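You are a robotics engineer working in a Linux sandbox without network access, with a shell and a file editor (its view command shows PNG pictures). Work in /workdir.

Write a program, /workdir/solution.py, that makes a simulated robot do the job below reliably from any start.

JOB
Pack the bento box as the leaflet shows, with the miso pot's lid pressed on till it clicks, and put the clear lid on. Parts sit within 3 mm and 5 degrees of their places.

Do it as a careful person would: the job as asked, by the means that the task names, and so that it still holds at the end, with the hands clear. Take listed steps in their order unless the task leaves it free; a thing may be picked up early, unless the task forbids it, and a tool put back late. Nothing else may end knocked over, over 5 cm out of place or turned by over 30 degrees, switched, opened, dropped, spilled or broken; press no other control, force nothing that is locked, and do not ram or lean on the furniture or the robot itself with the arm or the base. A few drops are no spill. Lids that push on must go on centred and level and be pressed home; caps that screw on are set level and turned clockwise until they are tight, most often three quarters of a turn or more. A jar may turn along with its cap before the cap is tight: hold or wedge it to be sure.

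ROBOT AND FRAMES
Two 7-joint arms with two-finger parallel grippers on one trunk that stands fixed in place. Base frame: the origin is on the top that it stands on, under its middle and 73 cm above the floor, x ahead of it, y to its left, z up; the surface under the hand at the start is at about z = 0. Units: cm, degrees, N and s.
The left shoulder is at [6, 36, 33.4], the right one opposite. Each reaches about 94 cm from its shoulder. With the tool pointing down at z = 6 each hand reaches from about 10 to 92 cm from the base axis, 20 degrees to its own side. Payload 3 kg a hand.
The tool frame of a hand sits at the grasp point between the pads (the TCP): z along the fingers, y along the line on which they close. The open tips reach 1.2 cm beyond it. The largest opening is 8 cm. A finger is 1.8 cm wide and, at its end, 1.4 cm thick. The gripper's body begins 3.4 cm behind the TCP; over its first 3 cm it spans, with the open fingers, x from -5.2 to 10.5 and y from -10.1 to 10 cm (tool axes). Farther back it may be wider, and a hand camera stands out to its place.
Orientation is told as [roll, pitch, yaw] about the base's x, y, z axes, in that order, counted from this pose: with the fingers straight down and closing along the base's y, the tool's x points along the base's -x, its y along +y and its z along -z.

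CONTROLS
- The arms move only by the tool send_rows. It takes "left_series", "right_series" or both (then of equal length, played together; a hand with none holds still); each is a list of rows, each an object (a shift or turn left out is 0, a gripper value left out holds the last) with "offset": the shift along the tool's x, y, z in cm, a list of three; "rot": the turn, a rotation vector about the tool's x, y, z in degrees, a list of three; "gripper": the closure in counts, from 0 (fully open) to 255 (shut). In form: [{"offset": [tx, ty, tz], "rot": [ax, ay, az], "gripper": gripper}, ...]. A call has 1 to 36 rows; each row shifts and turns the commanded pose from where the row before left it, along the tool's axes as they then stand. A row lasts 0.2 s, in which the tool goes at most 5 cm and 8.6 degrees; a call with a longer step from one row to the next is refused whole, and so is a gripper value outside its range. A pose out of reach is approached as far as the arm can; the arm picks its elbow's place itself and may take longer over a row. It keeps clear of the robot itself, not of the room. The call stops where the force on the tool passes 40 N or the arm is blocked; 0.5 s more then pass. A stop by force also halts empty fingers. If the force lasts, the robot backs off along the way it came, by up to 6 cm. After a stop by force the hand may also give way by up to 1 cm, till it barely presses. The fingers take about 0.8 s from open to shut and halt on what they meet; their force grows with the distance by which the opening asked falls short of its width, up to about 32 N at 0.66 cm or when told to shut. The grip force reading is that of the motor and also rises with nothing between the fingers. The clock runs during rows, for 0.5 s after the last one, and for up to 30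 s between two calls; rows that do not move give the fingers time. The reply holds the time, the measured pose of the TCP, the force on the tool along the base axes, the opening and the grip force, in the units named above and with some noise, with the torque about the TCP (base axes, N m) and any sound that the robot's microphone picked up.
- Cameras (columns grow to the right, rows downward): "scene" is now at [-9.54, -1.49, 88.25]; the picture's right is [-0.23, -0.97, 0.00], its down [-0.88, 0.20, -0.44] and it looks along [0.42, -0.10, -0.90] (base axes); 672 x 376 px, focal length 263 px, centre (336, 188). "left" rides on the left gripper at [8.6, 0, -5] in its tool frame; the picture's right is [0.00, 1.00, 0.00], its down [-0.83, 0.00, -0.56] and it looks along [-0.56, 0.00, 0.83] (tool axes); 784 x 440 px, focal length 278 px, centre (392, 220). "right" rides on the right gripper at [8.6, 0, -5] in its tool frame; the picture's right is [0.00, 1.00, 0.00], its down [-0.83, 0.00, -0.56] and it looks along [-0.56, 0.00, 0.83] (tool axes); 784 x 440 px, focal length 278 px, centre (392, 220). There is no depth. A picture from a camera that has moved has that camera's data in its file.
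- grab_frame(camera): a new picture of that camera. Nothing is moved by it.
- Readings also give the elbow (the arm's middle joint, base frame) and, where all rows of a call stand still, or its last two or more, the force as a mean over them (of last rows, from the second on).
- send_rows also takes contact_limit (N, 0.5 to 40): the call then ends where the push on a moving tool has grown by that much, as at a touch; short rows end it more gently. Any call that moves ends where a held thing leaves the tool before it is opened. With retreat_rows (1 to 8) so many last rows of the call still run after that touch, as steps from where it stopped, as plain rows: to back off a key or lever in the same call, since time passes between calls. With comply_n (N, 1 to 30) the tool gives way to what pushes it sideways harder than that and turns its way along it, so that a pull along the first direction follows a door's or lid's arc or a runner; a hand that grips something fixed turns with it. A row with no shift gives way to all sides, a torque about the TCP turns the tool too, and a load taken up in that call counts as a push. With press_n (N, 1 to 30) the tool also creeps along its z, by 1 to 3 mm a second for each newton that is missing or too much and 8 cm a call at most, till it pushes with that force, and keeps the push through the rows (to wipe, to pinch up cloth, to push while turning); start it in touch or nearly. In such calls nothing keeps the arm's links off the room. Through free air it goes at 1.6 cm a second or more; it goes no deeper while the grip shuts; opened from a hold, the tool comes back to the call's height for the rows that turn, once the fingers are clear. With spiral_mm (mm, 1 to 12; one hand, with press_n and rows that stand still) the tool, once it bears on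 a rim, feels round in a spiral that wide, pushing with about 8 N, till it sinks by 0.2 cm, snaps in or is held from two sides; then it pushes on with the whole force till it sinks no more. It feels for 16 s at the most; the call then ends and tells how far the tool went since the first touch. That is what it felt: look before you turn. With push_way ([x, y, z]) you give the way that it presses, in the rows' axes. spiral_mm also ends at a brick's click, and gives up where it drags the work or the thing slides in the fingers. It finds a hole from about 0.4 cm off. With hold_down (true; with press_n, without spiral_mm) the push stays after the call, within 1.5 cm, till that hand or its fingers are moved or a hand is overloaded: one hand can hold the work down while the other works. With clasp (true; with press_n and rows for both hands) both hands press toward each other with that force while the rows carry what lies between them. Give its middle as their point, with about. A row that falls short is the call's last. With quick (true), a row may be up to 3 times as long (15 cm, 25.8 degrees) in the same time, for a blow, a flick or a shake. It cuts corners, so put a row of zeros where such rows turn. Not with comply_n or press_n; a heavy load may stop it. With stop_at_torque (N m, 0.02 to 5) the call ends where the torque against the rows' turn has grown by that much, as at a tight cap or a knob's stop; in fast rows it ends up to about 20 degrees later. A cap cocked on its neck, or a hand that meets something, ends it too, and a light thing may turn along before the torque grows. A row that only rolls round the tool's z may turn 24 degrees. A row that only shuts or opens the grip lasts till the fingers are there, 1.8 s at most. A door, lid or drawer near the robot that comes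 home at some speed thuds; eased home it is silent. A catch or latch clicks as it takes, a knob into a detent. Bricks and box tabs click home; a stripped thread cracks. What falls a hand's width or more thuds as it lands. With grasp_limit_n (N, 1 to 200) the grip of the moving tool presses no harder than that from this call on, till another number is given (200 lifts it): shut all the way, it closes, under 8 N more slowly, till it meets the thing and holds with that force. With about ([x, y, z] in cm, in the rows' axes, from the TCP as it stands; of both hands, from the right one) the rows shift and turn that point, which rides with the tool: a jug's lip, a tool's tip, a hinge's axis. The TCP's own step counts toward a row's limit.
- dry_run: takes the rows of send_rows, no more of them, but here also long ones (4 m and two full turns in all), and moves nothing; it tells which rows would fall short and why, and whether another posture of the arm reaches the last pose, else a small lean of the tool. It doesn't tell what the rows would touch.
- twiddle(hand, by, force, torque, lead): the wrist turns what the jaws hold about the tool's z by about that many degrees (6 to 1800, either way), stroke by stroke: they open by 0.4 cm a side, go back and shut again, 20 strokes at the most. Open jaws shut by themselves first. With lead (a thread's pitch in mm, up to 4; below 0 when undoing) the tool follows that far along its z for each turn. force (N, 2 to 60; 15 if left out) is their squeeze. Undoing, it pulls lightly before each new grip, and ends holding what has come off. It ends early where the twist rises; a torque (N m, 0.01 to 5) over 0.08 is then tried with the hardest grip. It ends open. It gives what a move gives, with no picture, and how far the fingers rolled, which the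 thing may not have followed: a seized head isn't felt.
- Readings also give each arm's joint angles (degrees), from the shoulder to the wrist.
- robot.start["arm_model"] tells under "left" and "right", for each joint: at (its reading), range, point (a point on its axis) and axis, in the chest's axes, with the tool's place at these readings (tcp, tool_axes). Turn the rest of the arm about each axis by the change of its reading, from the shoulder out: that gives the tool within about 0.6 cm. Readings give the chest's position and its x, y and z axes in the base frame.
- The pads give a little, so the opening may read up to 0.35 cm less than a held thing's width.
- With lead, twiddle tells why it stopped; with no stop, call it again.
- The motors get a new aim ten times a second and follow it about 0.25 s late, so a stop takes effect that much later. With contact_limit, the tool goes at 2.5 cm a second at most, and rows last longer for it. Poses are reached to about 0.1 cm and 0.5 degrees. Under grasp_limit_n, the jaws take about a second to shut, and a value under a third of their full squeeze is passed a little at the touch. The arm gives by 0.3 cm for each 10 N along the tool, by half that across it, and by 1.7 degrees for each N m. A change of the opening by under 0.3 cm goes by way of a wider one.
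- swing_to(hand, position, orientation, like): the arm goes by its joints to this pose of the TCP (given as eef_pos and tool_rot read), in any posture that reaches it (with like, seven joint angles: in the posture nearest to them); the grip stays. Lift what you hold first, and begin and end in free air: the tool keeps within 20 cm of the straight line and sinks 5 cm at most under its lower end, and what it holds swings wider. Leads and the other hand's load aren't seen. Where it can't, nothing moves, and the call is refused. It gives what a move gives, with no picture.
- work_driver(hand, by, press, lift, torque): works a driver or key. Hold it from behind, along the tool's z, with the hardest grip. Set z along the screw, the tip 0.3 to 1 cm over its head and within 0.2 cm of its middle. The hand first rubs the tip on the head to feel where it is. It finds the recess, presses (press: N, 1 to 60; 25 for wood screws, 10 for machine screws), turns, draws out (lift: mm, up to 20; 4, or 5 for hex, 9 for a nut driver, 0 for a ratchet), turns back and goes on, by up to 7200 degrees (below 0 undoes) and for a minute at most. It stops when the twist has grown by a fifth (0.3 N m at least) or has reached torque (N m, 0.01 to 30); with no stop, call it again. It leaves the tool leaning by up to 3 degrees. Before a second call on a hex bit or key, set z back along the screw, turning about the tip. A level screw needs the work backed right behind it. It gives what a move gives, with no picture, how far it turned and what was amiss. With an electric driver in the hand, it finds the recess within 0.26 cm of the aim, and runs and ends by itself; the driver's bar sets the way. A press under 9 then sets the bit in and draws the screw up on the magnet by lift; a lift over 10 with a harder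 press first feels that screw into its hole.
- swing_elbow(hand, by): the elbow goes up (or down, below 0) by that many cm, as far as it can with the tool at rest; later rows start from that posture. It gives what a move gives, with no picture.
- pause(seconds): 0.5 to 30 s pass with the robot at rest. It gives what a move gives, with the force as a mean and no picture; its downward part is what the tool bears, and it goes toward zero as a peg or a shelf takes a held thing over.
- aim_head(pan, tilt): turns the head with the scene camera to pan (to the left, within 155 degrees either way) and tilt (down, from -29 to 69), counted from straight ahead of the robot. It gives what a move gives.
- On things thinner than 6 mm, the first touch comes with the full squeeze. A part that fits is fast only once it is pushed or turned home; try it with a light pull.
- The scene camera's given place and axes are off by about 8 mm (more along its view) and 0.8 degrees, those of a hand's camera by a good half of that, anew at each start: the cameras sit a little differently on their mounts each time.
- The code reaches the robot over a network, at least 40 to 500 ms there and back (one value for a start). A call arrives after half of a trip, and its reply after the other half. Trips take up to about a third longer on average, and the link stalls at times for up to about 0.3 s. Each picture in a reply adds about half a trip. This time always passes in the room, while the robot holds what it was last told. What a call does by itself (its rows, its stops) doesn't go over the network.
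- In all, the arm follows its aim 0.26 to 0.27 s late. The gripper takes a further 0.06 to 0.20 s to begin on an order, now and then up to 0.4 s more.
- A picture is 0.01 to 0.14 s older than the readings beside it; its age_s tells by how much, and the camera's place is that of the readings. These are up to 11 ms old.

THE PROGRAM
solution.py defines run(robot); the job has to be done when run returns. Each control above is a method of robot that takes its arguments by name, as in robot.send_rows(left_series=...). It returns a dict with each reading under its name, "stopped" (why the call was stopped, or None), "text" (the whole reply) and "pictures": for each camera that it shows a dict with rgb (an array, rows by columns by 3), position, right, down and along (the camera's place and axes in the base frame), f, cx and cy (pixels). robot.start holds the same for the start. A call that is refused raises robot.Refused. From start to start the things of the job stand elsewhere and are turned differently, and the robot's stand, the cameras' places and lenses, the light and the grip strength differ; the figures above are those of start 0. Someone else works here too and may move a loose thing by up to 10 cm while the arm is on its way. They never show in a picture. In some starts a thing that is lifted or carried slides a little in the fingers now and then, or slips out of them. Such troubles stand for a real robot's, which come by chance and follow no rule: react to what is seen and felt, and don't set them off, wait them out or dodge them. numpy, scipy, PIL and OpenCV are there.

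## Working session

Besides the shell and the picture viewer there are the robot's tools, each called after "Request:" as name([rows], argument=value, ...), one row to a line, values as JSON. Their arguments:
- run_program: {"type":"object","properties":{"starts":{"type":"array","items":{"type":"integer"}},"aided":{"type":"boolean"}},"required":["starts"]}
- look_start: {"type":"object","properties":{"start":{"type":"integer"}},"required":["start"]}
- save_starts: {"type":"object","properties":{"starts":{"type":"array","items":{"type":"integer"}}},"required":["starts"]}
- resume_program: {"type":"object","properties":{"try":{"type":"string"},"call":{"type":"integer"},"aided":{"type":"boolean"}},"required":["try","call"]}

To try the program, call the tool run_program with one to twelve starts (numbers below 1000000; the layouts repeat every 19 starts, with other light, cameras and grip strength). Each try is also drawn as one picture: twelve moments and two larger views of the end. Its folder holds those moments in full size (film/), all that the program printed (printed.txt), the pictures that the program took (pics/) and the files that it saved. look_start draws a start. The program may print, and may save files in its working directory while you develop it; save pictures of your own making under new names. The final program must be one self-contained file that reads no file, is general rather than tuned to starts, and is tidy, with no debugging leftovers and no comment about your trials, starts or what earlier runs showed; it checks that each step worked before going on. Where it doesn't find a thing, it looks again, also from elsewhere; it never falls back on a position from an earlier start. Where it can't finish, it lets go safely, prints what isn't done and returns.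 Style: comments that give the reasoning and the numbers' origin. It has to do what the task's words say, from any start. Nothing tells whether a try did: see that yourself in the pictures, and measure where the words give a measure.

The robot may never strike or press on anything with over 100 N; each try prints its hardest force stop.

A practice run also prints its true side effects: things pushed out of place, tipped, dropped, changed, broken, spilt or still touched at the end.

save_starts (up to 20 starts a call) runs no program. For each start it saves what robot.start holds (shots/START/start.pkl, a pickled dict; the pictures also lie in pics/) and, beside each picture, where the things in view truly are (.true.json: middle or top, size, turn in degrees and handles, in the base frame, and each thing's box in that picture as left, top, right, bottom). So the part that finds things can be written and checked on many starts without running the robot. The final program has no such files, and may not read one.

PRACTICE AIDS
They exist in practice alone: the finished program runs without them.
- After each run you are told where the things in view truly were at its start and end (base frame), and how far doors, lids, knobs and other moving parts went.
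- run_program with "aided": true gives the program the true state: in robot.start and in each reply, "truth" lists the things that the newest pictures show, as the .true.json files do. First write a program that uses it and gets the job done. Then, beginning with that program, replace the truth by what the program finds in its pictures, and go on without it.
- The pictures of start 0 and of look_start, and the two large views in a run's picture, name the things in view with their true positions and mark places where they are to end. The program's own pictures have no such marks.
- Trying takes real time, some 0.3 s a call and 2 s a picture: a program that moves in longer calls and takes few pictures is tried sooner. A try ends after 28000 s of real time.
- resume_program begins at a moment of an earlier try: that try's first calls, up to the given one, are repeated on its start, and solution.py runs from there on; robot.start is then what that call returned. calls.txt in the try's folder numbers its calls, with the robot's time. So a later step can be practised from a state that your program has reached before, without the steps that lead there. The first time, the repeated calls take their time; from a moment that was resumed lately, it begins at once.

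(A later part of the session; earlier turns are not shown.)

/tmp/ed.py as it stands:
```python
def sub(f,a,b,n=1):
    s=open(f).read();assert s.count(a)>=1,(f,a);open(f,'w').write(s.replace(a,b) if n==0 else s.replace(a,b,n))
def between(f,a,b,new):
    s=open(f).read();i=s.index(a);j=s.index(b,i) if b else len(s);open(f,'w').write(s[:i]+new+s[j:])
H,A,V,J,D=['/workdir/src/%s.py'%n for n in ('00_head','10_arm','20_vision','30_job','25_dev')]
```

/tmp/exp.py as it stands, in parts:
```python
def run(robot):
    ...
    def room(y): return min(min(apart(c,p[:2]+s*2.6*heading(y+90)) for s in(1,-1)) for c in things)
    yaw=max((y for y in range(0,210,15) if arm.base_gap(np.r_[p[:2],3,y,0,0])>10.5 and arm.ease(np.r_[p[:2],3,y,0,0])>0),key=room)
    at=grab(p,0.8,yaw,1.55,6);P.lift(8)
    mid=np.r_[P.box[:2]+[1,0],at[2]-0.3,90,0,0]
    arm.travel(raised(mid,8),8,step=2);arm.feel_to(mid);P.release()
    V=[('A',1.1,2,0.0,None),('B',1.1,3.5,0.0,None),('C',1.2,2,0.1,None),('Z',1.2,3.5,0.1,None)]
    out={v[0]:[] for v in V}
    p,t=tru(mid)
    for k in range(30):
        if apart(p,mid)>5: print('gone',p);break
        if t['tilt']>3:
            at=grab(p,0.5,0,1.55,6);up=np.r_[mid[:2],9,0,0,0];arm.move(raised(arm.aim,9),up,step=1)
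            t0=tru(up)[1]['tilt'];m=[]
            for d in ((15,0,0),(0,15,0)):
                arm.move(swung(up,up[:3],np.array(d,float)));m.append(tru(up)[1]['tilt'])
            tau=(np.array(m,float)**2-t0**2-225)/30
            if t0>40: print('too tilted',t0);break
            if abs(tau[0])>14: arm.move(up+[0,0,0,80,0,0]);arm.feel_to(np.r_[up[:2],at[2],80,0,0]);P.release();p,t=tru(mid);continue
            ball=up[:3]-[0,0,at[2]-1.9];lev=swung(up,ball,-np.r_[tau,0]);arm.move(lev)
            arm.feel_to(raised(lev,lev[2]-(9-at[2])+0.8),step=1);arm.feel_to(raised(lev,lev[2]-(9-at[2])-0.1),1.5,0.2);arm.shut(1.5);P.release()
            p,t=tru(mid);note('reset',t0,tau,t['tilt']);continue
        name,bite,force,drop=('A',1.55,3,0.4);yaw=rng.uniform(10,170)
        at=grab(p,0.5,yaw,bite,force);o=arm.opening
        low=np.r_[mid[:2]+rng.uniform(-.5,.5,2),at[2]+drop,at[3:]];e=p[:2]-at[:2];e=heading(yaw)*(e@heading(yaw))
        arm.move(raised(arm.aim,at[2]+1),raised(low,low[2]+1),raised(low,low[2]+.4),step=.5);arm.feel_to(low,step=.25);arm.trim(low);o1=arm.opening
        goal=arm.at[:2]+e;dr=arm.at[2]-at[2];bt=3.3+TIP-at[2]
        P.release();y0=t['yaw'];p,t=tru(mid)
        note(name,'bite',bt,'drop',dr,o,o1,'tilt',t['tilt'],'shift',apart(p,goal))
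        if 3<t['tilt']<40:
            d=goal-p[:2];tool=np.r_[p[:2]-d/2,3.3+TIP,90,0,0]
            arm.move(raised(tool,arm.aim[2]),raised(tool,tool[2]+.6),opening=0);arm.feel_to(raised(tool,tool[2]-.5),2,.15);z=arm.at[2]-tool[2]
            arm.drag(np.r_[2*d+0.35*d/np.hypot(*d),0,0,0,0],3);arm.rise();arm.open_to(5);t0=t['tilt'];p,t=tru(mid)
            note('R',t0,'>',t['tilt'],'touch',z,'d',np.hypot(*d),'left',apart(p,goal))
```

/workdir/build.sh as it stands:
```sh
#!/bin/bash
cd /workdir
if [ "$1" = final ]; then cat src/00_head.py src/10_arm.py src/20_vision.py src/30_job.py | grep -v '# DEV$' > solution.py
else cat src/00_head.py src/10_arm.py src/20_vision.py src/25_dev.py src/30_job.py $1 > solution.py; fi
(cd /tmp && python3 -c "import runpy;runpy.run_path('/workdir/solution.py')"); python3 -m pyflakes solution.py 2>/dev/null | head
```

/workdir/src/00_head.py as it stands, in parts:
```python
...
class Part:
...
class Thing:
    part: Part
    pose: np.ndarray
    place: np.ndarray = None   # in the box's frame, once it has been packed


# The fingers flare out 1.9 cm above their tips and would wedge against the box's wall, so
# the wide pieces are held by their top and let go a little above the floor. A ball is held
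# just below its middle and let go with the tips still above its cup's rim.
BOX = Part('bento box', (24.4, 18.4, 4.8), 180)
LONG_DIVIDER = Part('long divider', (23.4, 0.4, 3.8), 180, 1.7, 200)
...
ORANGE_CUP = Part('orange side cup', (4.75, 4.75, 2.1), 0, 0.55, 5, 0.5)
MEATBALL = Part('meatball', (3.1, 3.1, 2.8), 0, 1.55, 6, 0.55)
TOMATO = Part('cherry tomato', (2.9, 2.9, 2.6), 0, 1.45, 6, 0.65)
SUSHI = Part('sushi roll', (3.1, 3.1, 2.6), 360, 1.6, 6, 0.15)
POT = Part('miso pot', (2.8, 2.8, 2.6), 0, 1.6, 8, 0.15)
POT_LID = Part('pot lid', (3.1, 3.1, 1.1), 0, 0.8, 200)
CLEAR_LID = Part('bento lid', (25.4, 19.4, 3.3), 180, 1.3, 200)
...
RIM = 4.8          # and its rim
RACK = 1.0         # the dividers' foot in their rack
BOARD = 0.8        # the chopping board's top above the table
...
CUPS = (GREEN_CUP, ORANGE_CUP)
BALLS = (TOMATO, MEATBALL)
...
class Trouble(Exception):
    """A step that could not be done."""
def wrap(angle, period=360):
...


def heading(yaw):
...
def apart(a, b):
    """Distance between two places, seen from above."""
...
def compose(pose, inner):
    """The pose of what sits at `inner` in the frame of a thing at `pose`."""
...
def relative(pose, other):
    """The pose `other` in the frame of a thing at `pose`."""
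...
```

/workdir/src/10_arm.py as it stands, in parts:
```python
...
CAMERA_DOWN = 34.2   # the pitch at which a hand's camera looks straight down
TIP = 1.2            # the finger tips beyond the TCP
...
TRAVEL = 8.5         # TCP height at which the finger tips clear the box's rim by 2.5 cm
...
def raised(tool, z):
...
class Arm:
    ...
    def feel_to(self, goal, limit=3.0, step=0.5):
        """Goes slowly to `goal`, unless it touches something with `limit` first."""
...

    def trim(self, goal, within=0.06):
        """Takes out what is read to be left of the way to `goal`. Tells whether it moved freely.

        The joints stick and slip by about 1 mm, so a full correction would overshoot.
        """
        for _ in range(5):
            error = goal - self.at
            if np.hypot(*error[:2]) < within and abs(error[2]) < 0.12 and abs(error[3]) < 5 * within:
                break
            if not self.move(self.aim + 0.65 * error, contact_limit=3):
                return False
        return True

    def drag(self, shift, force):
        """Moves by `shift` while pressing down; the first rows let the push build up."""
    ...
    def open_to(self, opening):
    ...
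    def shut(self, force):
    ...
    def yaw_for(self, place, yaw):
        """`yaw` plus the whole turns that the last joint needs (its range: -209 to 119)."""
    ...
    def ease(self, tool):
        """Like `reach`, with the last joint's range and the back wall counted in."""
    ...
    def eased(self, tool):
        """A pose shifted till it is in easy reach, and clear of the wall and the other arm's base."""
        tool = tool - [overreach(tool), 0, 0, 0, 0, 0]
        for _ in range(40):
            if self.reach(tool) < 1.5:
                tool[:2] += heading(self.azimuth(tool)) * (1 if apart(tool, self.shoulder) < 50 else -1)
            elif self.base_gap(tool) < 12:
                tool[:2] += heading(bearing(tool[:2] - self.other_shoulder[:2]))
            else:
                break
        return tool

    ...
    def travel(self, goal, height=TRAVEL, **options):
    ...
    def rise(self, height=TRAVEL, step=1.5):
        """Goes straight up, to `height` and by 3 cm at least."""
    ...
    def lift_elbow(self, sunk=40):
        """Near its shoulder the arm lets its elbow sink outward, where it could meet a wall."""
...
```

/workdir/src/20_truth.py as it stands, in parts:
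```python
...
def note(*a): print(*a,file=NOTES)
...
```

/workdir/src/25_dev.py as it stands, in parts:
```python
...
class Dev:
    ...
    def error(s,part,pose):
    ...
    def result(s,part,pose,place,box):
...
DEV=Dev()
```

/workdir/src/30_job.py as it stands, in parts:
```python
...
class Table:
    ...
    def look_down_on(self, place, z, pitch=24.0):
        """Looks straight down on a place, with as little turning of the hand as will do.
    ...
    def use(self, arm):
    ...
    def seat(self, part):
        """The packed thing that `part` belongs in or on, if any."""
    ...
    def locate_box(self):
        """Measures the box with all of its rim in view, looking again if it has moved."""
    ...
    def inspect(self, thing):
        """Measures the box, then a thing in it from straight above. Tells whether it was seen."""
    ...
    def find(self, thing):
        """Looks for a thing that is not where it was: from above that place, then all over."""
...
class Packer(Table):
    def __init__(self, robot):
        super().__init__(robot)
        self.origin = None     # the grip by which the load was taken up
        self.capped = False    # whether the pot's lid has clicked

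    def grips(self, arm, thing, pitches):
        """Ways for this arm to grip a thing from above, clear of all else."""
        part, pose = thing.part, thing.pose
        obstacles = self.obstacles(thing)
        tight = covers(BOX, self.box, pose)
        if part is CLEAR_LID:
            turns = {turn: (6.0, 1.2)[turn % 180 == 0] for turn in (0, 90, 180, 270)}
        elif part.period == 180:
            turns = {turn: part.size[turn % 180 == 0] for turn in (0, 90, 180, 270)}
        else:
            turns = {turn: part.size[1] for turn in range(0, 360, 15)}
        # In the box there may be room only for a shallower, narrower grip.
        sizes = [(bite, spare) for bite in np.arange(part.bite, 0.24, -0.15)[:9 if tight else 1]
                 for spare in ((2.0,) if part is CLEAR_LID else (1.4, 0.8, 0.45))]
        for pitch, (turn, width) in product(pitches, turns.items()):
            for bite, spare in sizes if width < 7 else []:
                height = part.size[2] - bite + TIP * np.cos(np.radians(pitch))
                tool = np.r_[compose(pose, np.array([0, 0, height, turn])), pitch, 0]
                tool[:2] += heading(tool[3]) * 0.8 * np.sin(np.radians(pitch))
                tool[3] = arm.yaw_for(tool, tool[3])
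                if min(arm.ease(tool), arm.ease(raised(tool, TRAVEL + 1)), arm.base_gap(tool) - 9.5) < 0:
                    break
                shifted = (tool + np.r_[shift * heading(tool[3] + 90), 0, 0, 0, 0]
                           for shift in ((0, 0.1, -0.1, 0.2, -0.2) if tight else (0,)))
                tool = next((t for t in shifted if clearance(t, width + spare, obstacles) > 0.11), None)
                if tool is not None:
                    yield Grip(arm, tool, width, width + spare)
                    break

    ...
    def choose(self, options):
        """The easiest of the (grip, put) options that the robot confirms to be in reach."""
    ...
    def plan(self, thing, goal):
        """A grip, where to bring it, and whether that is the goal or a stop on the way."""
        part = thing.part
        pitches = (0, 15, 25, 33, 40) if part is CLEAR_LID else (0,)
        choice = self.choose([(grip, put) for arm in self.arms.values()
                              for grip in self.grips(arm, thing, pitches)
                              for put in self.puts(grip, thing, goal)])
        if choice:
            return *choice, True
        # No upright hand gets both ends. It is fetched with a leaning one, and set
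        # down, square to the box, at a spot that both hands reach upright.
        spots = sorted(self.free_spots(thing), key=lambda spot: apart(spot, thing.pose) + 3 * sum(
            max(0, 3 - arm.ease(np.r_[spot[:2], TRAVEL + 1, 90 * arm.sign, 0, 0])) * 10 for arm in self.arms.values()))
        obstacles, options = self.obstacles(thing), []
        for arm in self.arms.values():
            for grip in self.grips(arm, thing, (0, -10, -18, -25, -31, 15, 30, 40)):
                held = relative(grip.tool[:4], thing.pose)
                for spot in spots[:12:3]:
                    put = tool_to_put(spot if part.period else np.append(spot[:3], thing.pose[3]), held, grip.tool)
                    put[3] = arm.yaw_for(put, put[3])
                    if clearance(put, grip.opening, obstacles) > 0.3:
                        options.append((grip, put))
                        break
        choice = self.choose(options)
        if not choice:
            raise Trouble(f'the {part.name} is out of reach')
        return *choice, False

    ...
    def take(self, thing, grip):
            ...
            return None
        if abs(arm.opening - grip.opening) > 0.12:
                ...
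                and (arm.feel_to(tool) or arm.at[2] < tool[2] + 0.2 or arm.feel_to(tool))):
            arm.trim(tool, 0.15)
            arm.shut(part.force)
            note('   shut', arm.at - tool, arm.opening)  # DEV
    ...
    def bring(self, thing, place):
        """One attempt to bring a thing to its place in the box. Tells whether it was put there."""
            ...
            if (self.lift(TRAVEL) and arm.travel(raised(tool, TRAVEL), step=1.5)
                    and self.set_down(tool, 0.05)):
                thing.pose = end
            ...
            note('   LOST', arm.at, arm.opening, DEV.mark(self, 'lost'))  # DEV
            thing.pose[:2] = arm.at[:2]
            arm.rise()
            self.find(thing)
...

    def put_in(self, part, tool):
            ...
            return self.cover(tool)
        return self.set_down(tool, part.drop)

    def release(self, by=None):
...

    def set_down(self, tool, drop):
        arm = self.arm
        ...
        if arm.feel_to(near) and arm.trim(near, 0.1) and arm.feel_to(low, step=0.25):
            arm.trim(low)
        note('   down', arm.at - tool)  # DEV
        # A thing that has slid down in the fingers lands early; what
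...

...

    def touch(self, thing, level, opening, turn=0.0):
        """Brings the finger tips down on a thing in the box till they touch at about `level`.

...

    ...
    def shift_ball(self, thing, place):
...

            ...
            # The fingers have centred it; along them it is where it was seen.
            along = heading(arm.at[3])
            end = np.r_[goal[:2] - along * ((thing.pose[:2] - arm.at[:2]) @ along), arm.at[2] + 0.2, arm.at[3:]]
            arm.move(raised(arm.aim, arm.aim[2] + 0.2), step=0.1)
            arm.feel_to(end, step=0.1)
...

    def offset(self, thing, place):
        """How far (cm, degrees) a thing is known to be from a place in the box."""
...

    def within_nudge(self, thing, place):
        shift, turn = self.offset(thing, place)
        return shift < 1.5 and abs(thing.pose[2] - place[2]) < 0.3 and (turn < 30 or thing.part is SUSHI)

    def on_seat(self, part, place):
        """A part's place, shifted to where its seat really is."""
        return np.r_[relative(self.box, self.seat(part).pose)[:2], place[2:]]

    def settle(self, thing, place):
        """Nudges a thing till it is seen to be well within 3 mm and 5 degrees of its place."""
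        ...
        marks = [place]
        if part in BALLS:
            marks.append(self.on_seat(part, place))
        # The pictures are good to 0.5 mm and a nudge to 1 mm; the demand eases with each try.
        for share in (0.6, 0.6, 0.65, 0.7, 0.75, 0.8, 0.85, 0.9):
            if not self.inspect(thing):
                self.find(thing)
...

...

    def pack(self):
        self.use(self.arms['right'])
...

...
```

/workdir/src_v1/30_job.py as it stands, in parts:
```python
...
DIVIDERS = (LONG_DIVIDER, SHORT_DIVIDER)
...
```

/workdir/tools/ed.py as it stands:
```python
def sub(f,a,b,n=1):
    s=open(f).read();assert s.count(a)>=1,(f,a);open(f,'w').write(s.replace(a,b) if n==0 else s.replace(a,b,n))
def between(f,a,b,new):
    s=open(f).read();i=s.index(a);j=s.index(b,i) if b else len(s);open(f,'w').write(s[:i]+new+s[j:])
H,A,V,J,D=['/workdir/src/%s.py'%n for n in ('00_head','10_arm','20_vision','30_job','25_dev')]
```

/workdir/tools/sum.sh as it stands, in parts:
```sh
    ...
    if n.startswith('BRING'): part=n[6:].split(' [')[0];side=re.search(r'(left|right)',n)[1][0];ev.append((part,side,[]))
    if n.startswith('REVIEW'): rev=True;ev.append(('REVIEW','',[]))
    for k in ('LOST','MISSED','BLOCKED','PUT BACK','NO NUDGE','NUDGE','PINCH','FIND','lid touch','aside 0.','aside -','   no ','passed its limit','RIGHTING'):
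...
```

```bash
cd /workdir; grep -hE "^(A|C|R|reset) " runs/031_start1[18]/notes.txt | sort -s -k1,1
```

```text
A bite 1.54 drop 0.38 2.97 2.97 tilt 27 shift 0.52
A bite 1.58 drop 0.33 2.96 2.96 tilt 0 shift 0.12
A bite 1.51 drop 0.38 2.99 2.99 tilt 27 shift 0.55
A bite 1.53 drop 0.39 2.92 2.92 tilt 0 shift 0.06
A bite 1.46 drop 0.43 2.95 2.95 tilt 0 shift 0.11
A bite 1.61 drop 0.41 2.95 2.95 tilt 10 shift 0.26
A bite 1.62 drop 0.40 2.99 2.99 tilt 0 shift 0.05
A bite 1.65 drop 0.38 3.03 3.03 tilt 10 shift 0.29
A bite 1.52 drop 0.38 3.00 3.00 tilt 10 shift 0.26
A bite 1.54 drop 0.38 2.93 2.93 tilt 10 shift 0.30
A bite 1.53 drop 0.45 3.06 3.05 tilt 10 shift 0.22
A bite 1.60 drop 0.40 2.95 2.95 tilt 0 shift 0.03
A bite 1.46 drop 0.39 3.03 3.03 tilt 0 shift 0.07
A bite 1.44 drop 0.36 2.89 2.89 tilt 10 shift 0.27
A bite 1.59 drop 0.45 2.90 2.90 tilt 10 shift 0.33
A bite 1.59 drop 0.36 2.93 2.93 tilt 10 shift 0.22
A bite 1.51 drop 0.35 2.89 2.89 tilt 0 shift 0.17
A bite 1.53 drop 0.39 3.01 3.01 tilt 27 shift 0.63
A bite 1.59 drop 0.42 2.85 2.85 tilt 10 shift 0.33
A bite 1.56 drop 0.39 2.92 2.92 tilt 27 shift 0.61
A bite 1.57 drop 0.41 2.93 2.93 tilt 10 shift 0.23
A bite 1.57 drop 0.42 3.07 3.07 tilt 10 shift 0.32
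A bite 1.49 drop 0.44 2.94 2.94 tilt 0 shift 0.04
A bite 1.55 drop 0.40 2.95 2.95 tilt 0 shift 0.03
A bite 1.52 drop 0.42 3.00 3.00 tilt 27 shift 0.50
C bite 1.20 drop 0.18 2.97 2.97 tilt 0 shift 0.09
C bite 1.11 drop 0.13 2.93 2.92 tilt 0 shift 0.15
C bite 1.11 drop 0.18 2.98 2.98 tilt 0 shift 0.05
C bite 1.17 drop 0.19 2.82 2.82 tilt 10 shift 0.33
C bite 1.24 drop 0.15 2.90 2.91 tilt 0 shift 0.14
C bite 1.17 drop 0.12 2.92 0.01 tilt 162 shift 4.87
C bite 1.25 drop 0.14 2.95 2.95 tilt 0 shift 0.06
C bite 1.19 drop 0.23 2.91 2.91 tilt 0 shift 0.05
C bite 1.21 drop 0.23 2.99 2.99 tilt 0 shift 0.10
C bite 1.15 drop 0.21 2.90 2.86 tilt 10 shift 0.26
C bite 1.17 drop 0.21 3.00 3.00 tilt 0 shift 0.04
C bite 1.18 drop 0.15 3.04 3.04 tilt 0 shift 0.07
C bite 1.32 drop 0.13 2.97 2.97 tilt 0 shift 0.02
C bite 1.30 drop 0.21 2.93 2.93 tilt 0 shift 0.10
C bite 1.16 drop 0.12 2.86 2.86 tilt 0 shift 0.06
C bite 1.25 drop 0.12 2.96 2.96 tilt 0 shift 0.12
C bite 1.20 drop 0.10 2.90 2.90 tilt 0 shift 0.03
C bite 1.22 drop 0.20 2.83 2.83 tilt 0 shift 0.05
C bite 1.11 drop 0.21 2.99 2.99 tilt 0 shift 0.11
R 27 > 27 touch 0.09 d 0.52 left 0.61
R 27 > 27 touch 0.10 d 0.55 left 0.69
R 10 > 10 touch 0.05 d 0.33 left 0.33
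R 10 > 0 touch 0.06 d 0.26 left 0.04
R 10 > 10 touch 0.06 d 0.29 left 0.29
R 10 > 0 touch 0.03 d 0.26 left 0.14
R 10 > 0 touch 0.04 d 0.30 left 0.25
R 10 > 10 touch 0.05 d 0.22 left 0.22
R 10 > 10 touch 0.05 d 0.26 left 0.26
R 10 > 0 touch 0.02 d 0.27 left 0.17
R 10 > 0 touch 0.06 d 0.33 left 0.13
R 10 > 27 touch 0.06 d 0.22 left 0.68
R 27 > 0 touch 0.10 d 0.63 left 0.10
R 10 > 0 touch 0.06 d 0.33 left 0.13
R 27 > 10 touch 0.10 d 0.61 left 0.04
R 10 > 10 touch 0.04 d 0.23 left 0.31
R 10 > 10 touch 0.04 d 0.32 left 0.32
R 27 > 27 touch 0.09 d 0.50 left 0.60
reset 26 [13.17 23.3 ] 0
reset 27 [13.83 21.53] 0
reset 0 [-7.5 -7.5] 0
reset 10 [-9.63 -2.3 ] 0
reset 5 [-5.   -0.83] 0
reset 10 [-9.2  -3.33] 0
reset 26 [ -9.2 -24.4] 0
reset 10 [-9.2  -3.33] 0
reset 10 [-9.63 -2.3 ] 0
reset 10 [-9.63 -2.3 ] 0
reset 26 [ -7.5 -24.4] 0
```

```bash
cd /workdir; python3 - <<'E'
s=open('/tmp/exp.py').read()
s=s.replace("[('A',1.55,6,0.4),('C',1.2,3,0.14)][k%2]","('A',1.55,3,0.4)")
s=s.replace("arm.drag(np.r_[2*d,0,0,0,0],2)","arm.drag(np.r_[2*d+0.35*d/np.hypot(*d),0,0,0,0],3)")
s=s.replace("range(40)","range(30)")
open('/tmp/exp.py','w').write(s)
E
./build.sh /tmp/exp.py
```

```text
(no output)
```

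Request:
run_program(starts=[18], aided=true)

```text
start 18: the program ran to its end; ended at 574 s after 367 calls; force stops 0; side effects: bb ball0 is still touched; picture: runs/032_start18/film.png
truly, at the start (base frame, cm): bento box middle [28.2, -4.7, 2.4], turned -86.0 degrees; long divider middle [48.8, -37.4, 2.9], turned -96.0 degrees; short divider middle [45.2, -37.0, 2.9], turned -96.0 degrees; rice roll middle [33.3, 28.0, 2.3], turned -98.0 degrees; rice roll middle [32.4, 21.6, 2.3], turned -98.0 degrees; rice roll middle [31.4, 15.2, 2.3], turned -98.0 degrees; omelette slice middle [24.2, 22.8, 2.0], turned -98.0 degrees; omelette slice middle [23.3, 16.3, 2.0], turned -98.0 degrees; sushi roll middle [17.0, 23.8, 2.1], turned -98.0 degrees; sushi roll middle [16.1, 17.4, 2.1], turned -98.0 degrees; cherry tomato middle [18.0, 30.5, 2.1], turned -98.0 degrees; meatball middle [25.2, 29.4, 2.2], turned -98.0 degrees; green side cup middle [44.6, 9.5, 1.0], turned -69.0 degrees; orange side cup middle [47.4, -3.3, 1.0], turned -85.0 degrees; miso pot middle [49.1, -10.6, 1.3], turned -73.0 degrees; bento lid middle [29.7, -34.0, 1.7], turned -85.0 degrees
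truly, at the end (base frame, cm): bento box middle [28.2, -4.7, 2.4], turned -86.0 degrees; long divider middle [48.8, -37.4, 2.9], turned -96.0 degrees; short divider middle [45.2, -37.0, 2.9], turned -96.0 degrees; rice roll middle [33.3, 28.0, 2.3], turned -98.0 degrees; rice roll middle [32.4, 21.6, 2.3], turned -98.0 degrees; rice roll middle [31.4, 15.2, 2.3], turned -98.0 degrees; omelette slice middle [24.2, 22.8, 2.0], turned -98.0 degrees; omelette slice middle [23.3, 16.3, 2.0], turned -98.0 degrees; sushi roll middle [17.0, 23.8, 2.1], turned -98.0 degrees; sushi roll middle [16.1, 17.4, 2.1], turned -98.0 degrees; cherry tomato middle [18.0, 30.5, 2.1], turned -98.0 degrees; meatball middle [28.9, -4.5, 8.0], turned -83.0 degrees; green side cup middle [44.6, 9.5, 1.0], turned -69.0 degrees; orange side cup middle [47.4, -3.3, 1.0], turned -85.0 degrees; miso pot middle [49.1, -10.6, 1.3], turned -73.0 degrees; bento lid middle [29.7, -34.0, 1.7], turned -85.0 degrees
too tilted 71
```

```bash
cd /workdir; d=$(ls -d runs/* | tail -1); echo $d; grep -hE "^(R) " $d/notes.txt; grep -c "^A " $d/notes.txt
```

```text
runs/032_start18
R 27 > 27 touch 0.08 d 0.71 left 0.81
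R 10 > 0 touch 0.04 d 0.22 left 0.32
R 27 > 27 touch 0.08 d 0.80 left 0.90
R 10 > 27 touch 0.05 d 0.26 left 0.62
R 10 > 10 touch 0.05 d 0.29 left 0.29
R 10 > 10 touch 0.05 d 0.19 left 0.29
R 27 > 10 touch 0.08 d 0.63 left 0.34
R 10 > 10 touch 0.05 d 0.25 left 0.25
R 27 > 10 touch 0.09 d 0.65 left 0.34
R 10 > 10 touch 0.05 d 0.28 left 0.27
15
```

```bash
cd /workdir; ls runs | wc -l; python3 - <<'E'
import glob,pickle,re,os
for d in sorted(glob.glob('/workdir/runs/*')):
    f=d+'/notes.txt' if os.path.exists(d+'/notes.txt') else d+'/printed.txt'
    if not os.path.exists(f): continue
    N=open(f).read().split('\n');nb=sum(n.startswith('BRING') for n in N);part=''
    ev=[]
    for i,n in enumerate(N):
        if n.startswith('BRING'): part=n[6:].split(' [')[0]
        if 'LOST' in n:
            nxt=[m.strip()[:110] for m in N[i+1:i+12] if 'FIND' in m or 'found '+part in m][:1]
            ev.append('   %s %s -> %s'%(part,n.strip()[:50],nxt))
    if nb: print(os.path.basename(d),nb,end='; ' if not ev else '\n')
    for e in ev: print(e)
E
```

```text
72
    LOST [  38.1   16.5    0.8 -104. ] ([38.1, 16.5, 2 -> []
015_start1 18; 017_start1 3; 017_start15 1; 017_start3 19; 017_start7 7; 018_start1 32
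   meatball LOST [ 29.08  19.65   9.39 114.    -0.2 ] 1.70 -> []
018_start10 18; 018_start15 20; 018_start3 28
   rice roll LOST [36.94 13.6   9.66 84.5  -0.5 ] 3.28 -> []
   meatball LOST [33.74 16.09  9.28 91.3  -0.3 ] 1.20 -> []
018_start4 22
   cherry tomato LOST [26.85 35.34  6.77 45.1  -0.7 ] 1.53 -> []
018_start7 5; 020_start15 6; 020_start4 7; 021_start0 19
   green side cup LOST [38.58 -3.32  8.93 90.7   0.1  -0.2 ] 2.99 -> ['FIND green side cup [ 43.57   8.79   0.   -90.  ] 0.979141 err [ 0.17 -0.11  0.    0.  ]']
021_start2 15
   sushi roll LOST [22.02  7.03  8.6  91.3  -0.3   0.  ] 1.37 -> ['FIND sushi roll [ 18.01  18.18   0.8  -76.95] 0.97 err [-0.09  0.08  0.   -0.95]']
   sushi roll LOST [ 20.62  10.74   8.39 100.5   -0.5    0.  ] 1 -> ['FIND sushi roll [ 22.21   3.06   0.5  -90.  ] 0.00 err [-4.49 10.26  0.   -3.  ]']
021_start5 21
   sushi roll LOST [20.08  7.98  8.6  90.2  -0.6  -0.3 ] 1.34 -> ['FIND sushi roll [ 20.09   8.     0.8  -83.89] 0.00 err [12.99 -8.9   1.4  -1.89] tilt 90']
021_start6 17
   pot lid LOST [ 26.27 -11.05   8.5   94.8   -0.4    0.  ] 0 -> ['FIND pot lid [ 26.18 -10.61   2.5  -90.  ] 0.43761423']
   pot lid LOST [ 26.13 -11.24   8.52  94.6    0.    -0.3 ] 0 -> ['FIND pot lid [ 28.21 -11.69   0.5  -90.  ] 0.06745772']
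021_start8 18; 021_start9 17; 022_start0 1; 022_start2 3; 022_start5 3; 022_start6 13
   pot lid LOST [ 26.78 -11.32   8.43  93.7   -0.2   -0.2 ] 0 -> ['FIND pot lid [ 26.08  -7.07   0.5  -90.  ] 0.48289332']
022_start8 6; 022_start9 1; 023_start0 6; 023_start13 4; 023_start17 4
   miso pot LOST [ 19.43 -23.15   8.36 -91.6    0.3    0.1 ] 1 -> ['FIND miso pot [ 23.12 -19.38   0.5  -90.  ] 0.9832758 err [-0.08  0.02  0.    0.  ]']
023_start3 3; 023_start7 6; 023_start9 6
   pot lid LOST [ 41.37 -15.56   7.48 -28.8   -0.7    0.1 ] 0 -> ['FIND pot lid [ 46.91 -16.92   0.   -90.  ] 0.999981']
024_start10 20; 024_start11 18; 024_start12 18; 024_start13 22
   rice roll LOST [32.21 15.41  9.45 88.6   0.2  -0.2 ] 3.14 -> ['FIND rice roll [ 32.95  21.62   0.8  -94.85] 1 err [0.05 0.02 0.   0.15]']
024_start14 20
   sushi roll LOST [ 30.41   9.67   8.25 -82.4    0.3   -0.2 ] 1 -> ['FIND sushi roll [ 25.2   12.     0.   -79.06] 1.00 err [ 0.   -0.    0.    2.94] tilt 180']
024_start16 19; 024_start18 17; 024_start7 17; 
```

```bash
cd /workdir; cat > /tmp/e3.py <<'E'
exec(open('/workdir/tools/ed.py').read())
# parts
between(H,"# The fingers flare out 1.9 cm","BOX = Part",'''# The fingers flare out 1.9 cm above their tips and would wedge against the box's wall,
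# so the wide pieces are held by their top and let go a little above the floor.
''')
sub(H,"MEATBALL = Part('meatball', (3.1, 3.1, 2.8), 0, 1.55, 6, 0.55)","MEATBALL = Part('meatball', (3.1, 3.1, 2.8), 0, 1.55, 3)")
sub(H,"TOMATO = Part('cherry tomato', (2.9, 2.9, 2.6), 0, 1.45, 6, 0.65)","TOMATO = Part('cherry tomato', (2.9, 2.9, 2.6), 0, 1.45, 6)")
sub(H,"    place: np.ndarray = None   # in the box's frame, once it has been packed\n","    place: np.ndarray = None   # in the box's frame, once it has been packed\n    fallen: bool = False       # whether it has ever slipped out of the fingers\n")
sub(H,"RACK = 1.0 ","CUP_RIM = 2.6      # a side cup's rim, in the box\nRACK = 1.0 ")
# trim
sub(A,"def trim(self, goal, within=0.06):","def trim(self, goal, within=0.06, level=0.12):")
sub(A,"        for _ in range(5):\n            error = goal - self.at","        for _ in range(5 if level > 0.1 else 8):\n            error = goal - self.at")
sub(A,"abs(error[2]) < 0.12 and","abs(error[2]) < level and")
# grips
sub(J,"def grips(self, arm, thing, pitches):","def grips(self, arm, thing, pitches, deepest):")
sub(J,"np.arange(part.bite, 0.24, -0.15)","np.arange(deepest, 0.24, -0.15)")
sub(J,'''        choice = self.choose([(grip, put) for arm in self.arms.values()
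                              for grip in self.grips(arm, thing, pitches)''','''        # The fingers don't fit into a cup, and a fall of over 2 mm rolls the lumpy meatball
        # over. So it is held as high as will do: 1.2 mm higher, it would work its way out.
        bite = 1.24 if part is MEATBALL and not thing.fallen else part.bite
        choice = self.choose([(grip, put) for arm in self.arms.values()
                              for grip in self.grips(arm, thing, pitches, bite)''')
sub(J,"(0, -10, -18, -25, -31, 15, 30, 40)):","(0, -10, -18, -25, -31, 15, 30, 40), part.bite):")
sub(J,"            arm.trim(tool, 0.15)\n            arm.shut(part.force)","            arm.trim(tool, 0.15, 0.05 if part is MEATBALL else 0.12)\n            arm.shut(part.force)")
sub(J,"and self.set_down(tool, 0.05)):","and self.set_down(tool, 0)):")
sub(J,"            thing.pose[:2] = arm.at[:2]\n            arm.rise()","            thing.pose[:2], thing.fallen = arm.at[:2], True\n            arm.rise()")
sub(J,"        return self.set_down(tool, part.drop)\n",'''        if part in BALLS:
            # The tips have to stay clear of the cup's rim, or they would drag it as they open.
            return self.set_down(tool, max(CUP_RIM + TIP + 0.07 - tool[2], 0), level=0.05)
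        return self.set_down(tool, part.drop)
''')
sub(J,"def set_down(self, tool, drop):","def set_down(self, tool, drop, level=0.12):")
sub(J,"            arm.trim(low)\n        note('   down'","            arm.trim(low, 0.06, level)\n        note('   down'")
between(J,"    def touch(self, thing","    def offset(self",'''    def reach_in(self, thing, level, opening, turn=0.0):
        """Brings the finger tips to just above `level` over a thing in the box.

        They close across the box, turned by `turn`. Gives the pose that
        has them at that level, or None if they did not get there.
        """
        def pose(arm):
            yaw = arm.yaw_for(thing.pose, self.box[3] + 90 + 90 * arm.sign) + turn
            return np.r_[thing.pose[:2], level + TIP, yaw, 0, 0]
        self.use(min(self.arms.values(),
                     key=lambda arm: (arm.ease(raised(pose(arm), TRAVEL)) < 0, arm is not self.arm)))
        self.corrections += 1
        arm, tool = self.arm, pose(self.arm)
        near = raised(tool, tool[2] + 0.45)
        if arm.travel(raised(tool, TRAVEL), opening=opening) and arm.feel_to(near) and arm.trim(near, 0.08):
            return tool
        return None

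    def nudge(self, thing, place):
        """Sets right a thing that is a little off: the finger tips press on its top and slide it.

        There is hardly room to grip it again, and the pads hold better than the lacquer does.
        """
        part, goal = thing.part, compose(self.box, place)
        turn = wrap(goal[3] - thing.pose[3], part.period) if part.period else 0.0
        note('   NUDGE', part.name, relative(self.box, goal)[:2] - relative(self.box, thing.pose)[:2], '%.1f' % turn)  # DEV
        # A cup is pressed on both sides of its rim.
        tool = self.reach_in(thing, place[2] + part.size[2], 3.9 if part in CUPS else 0, -turn / 2)
        if tool is not None and not self.arm.feel_to(raised(tool, tool[2] - 0.45), 2, 0.15):
            self.arm.drag(np.r_[goal[:2] - thing.pose[:2], 0, turn, 0, 0], 3)
            thing.pose = np.r_[goal[:3], thing.pose[3] + turn]
        else:  # DEV
            note('   NO NUDGE', self.arm.at)  # DEV
        self.arm.rise()

    def shift_ball(self, thing, place):
        """A ball only rocks when its top is dragged, so it is pinched just above its cup's rim.

        That is above its middle, where more than 3 N would squeeze it out of the fingers.
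        """
        goal = compose(self.box, place)
        note('   PINCH', thing.part.name, relative(self.box, goal)[:2] - relative(self.box, thing.pose)[:2])  # DEV
        tool, arm = self.reach_in(thing, CUP_RIM + 0.07, 3.9), self.arm
        if tool is not None:
            arm.feel_to(tool, 2, 0.15)
            arm.trim(tool, 0.12, 0.05)
            arm.shut(2.5)
            # The fingers have centred it; along them it is where it was seen.
            along, first = heading(arm.at[3]), arm.opening
            end = np.r_[goal[:2] - along * ((thing.pose[:2] - arm.at[:2]) @ along), arm.at[2] + 0.1, arm.at[3:]]
            arm.feel_to(end, step=0.1)
            arm.trim(end)
            note('   pinched', first, arm.opening, arm.at - end)  # DEV
            arm.open_to(3.9)
            thing.pose = goal
        arm.rise()

''')
sub(J,"            along, first = heading(arm.at[3]), arm.opening\n","            along = heading(arm.at[3])\n            first = arm.opening  # DEV\n")
sub(J,"        self.capped = False    # whether the pot's lid has clicked\n","        self.capped = False    # whether the pot's lid has clicked\n        self.corrections = 0   # how often a packed thing has been touched again\n")
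between(J,"    def settle(self","    def pack(self):",'''    def settle(self, thing, place, demand=0.6):
        """Nudges a thing till it is seen within the share `demand` of 3 mm and 5 degrees of its place."""
        part = thing.part
        # Ribs hold the dividers and the rim holds the clear lid; touch has shown them to be home.
        if part in DIVIDERS or part is CLEAR_LID:
            self.locate_box() if part in DIVIDERS else self.look_down_on(self.box, 28, CAMERA_DOWN)  # DEV
            note('RESULT', part.name, 'true', DEV.result(part, thing.pose, place, self.box))  # DEV
            return True
        # A ball has to be at its place and in the middle of its cup, so it goes between the two.
        marks = [place]
        if part in BALLS:
            marks, demand = [place, self.on_seat(part, place)], max(demand, 0.72)
        # The pictures are good to 0.5 mm and a nudge to 1 mm; the demand eases with each try.
        for share in np.linspace(demand, 0.9, 8):
            if not self.inspect(thing):
                self.find(thing)
                return False
            shift, turn = max(self.offset(thing, mark) for mark in marks)
            note('RESULT', part.name, (relative(self.box, thing.pose) - place)[:2], '%.2f %.1f' % (shift, turn), 'true', DEV.result(part, thing.pose, place, self.box))  # DEV
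            # The fingers keep off the open pot: it is set right by its lid.
            if max(shift / 0.3, turn / 5) < share or part is POT and shift < 0.7:
                return True
            if not self.within_nudge(thing, place):
                return False
            (self.shift_ball if part in BALLS else self.nudge)(thing, np.mean(marks, axis=0))
        return False

    def pack_one(self, part, place):
        for attempt in range(8):
            self.arm.lift_elbow()
            thing = min((thing for thing in self.things if thing.part is part and thing.place is None),
                        key=lambda thing: apart(thing.pose, compose(self.box, place)))
            aim = place
            if part in BALLS:
                aim = (self.on_seat(part, place) + place) / 2
            elif part is POT_LID and not self.capped:
                if attempt:
                    self.inspect(self.seat(part))
                aim = self.on_seat(part, place)
            if (self.within_nudge(thing, place) or self.bring(thing, aim)) and self.settle(thing, place):
                thing.place = place
                return
        raise Trouble(f'the {part.name} could not be packed')

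    def review(self):
        """Before the lid goes on, the food is looked over till none has had to be touched."""
        food = [thing for thing in self.things if thing.place is not None and thing.part not in (*DIVIDERS, POT)]
        # A cup is measured before its ball, which has to be in its middle.
        food.sort(key=lambda thing: thing.part in BALLS)
        for demand in (0.68, 0.76, 0.84):
            note('REVIEW')  # DEV
            before = self.corrections
            for thing in food:
                place = thing.place
                if place is not None and not self.settle(thing, place, demand):
                    thing.place = None
                    self.pack_one(thing.part, place)
                    return self.review()
            if self.corrections == before:
                break
        self.locate_box()

''')
between(J,"    def within_nudge(self","    def on_seat",'''    def within_nudge(self, thing, place):
        part = thing.part
        if part in (*DIVIDERS, CLEAR_LID, POT) or part is POT_LID and not self.capped:
            return False
        shift, turn = self.offset(thing, place)
        return shift < 1.5 and abs(thing.pose[2] - place[2]) < 0.3 and (turn < 30 or part is SUSHI)

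''')
E
python3 /tmp/e3.py; ./build.sh; sed -n '/def review/,/def pack(/p' src/30_job.py
```

```text
    def review(self):
        """Before the lid goes on, the food is looked over till none has had to be touched."""
        food = [thing for thing in self.things if thing.place is not None and thing.part not in (*DIVIDERS, POT)]
        # A cup is measured before its ball, which has to be in its middle.
        food.sort(key=lambda thing: thing.part in BALLS)
        for demand in (0.68, 0.76, 0.84):
            note('REVIEW')  # DEV
            before = self.corrections
            for thing in food:
                place = thing.place
                if place is not None and not self.settle(thing, place, demand):
                    thing.place = None
                    self.pack_one(thing.part, place)
                    return self.review()
            if self.corrections == before:
                break
        self.locate_box()

    def pack(self):
```

```bash
cd /workdir; cat > /tmp/e4.py <<'E'
exec(open('/workdir/tools/ed.py').read())
between(J,"        food = [thing for thing in self.things if thing.place is not None and thing.part not in","            if self.corrections == before:",'''        for demand in (0.68, 0.76, 0.84):
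            note('REVIEW')  # DEV
            before = self.corrections
            food = [thing for thing in self.things
                    if thing.place is not None and thing.part not in (*DIVIDERS, POT)]
            # A cup is measured before its ball, which has to be in its middle.
            for thing in sorted(food, key=lambda thing: thing.part in BALLS):
                place = thing.place
                if not self.settle(thing, place, demand):
                    thing.place = None
                    self.corrections += 1
                    self.pack_one(thing.part, place)
''')
E
python3 /tmp/e4.py; ./build.sh; python3 - <<'E'
s=open('/workdir/tools/sum.sh').read()
s=s.replace("if n.startswith('REVIEW'): rev=True;","if n.startswith('REVIEW'): rev=True;res=[];")
open('/workdir/tools/sum.sh','w').write(s)
E
```

```text
(no output)
```

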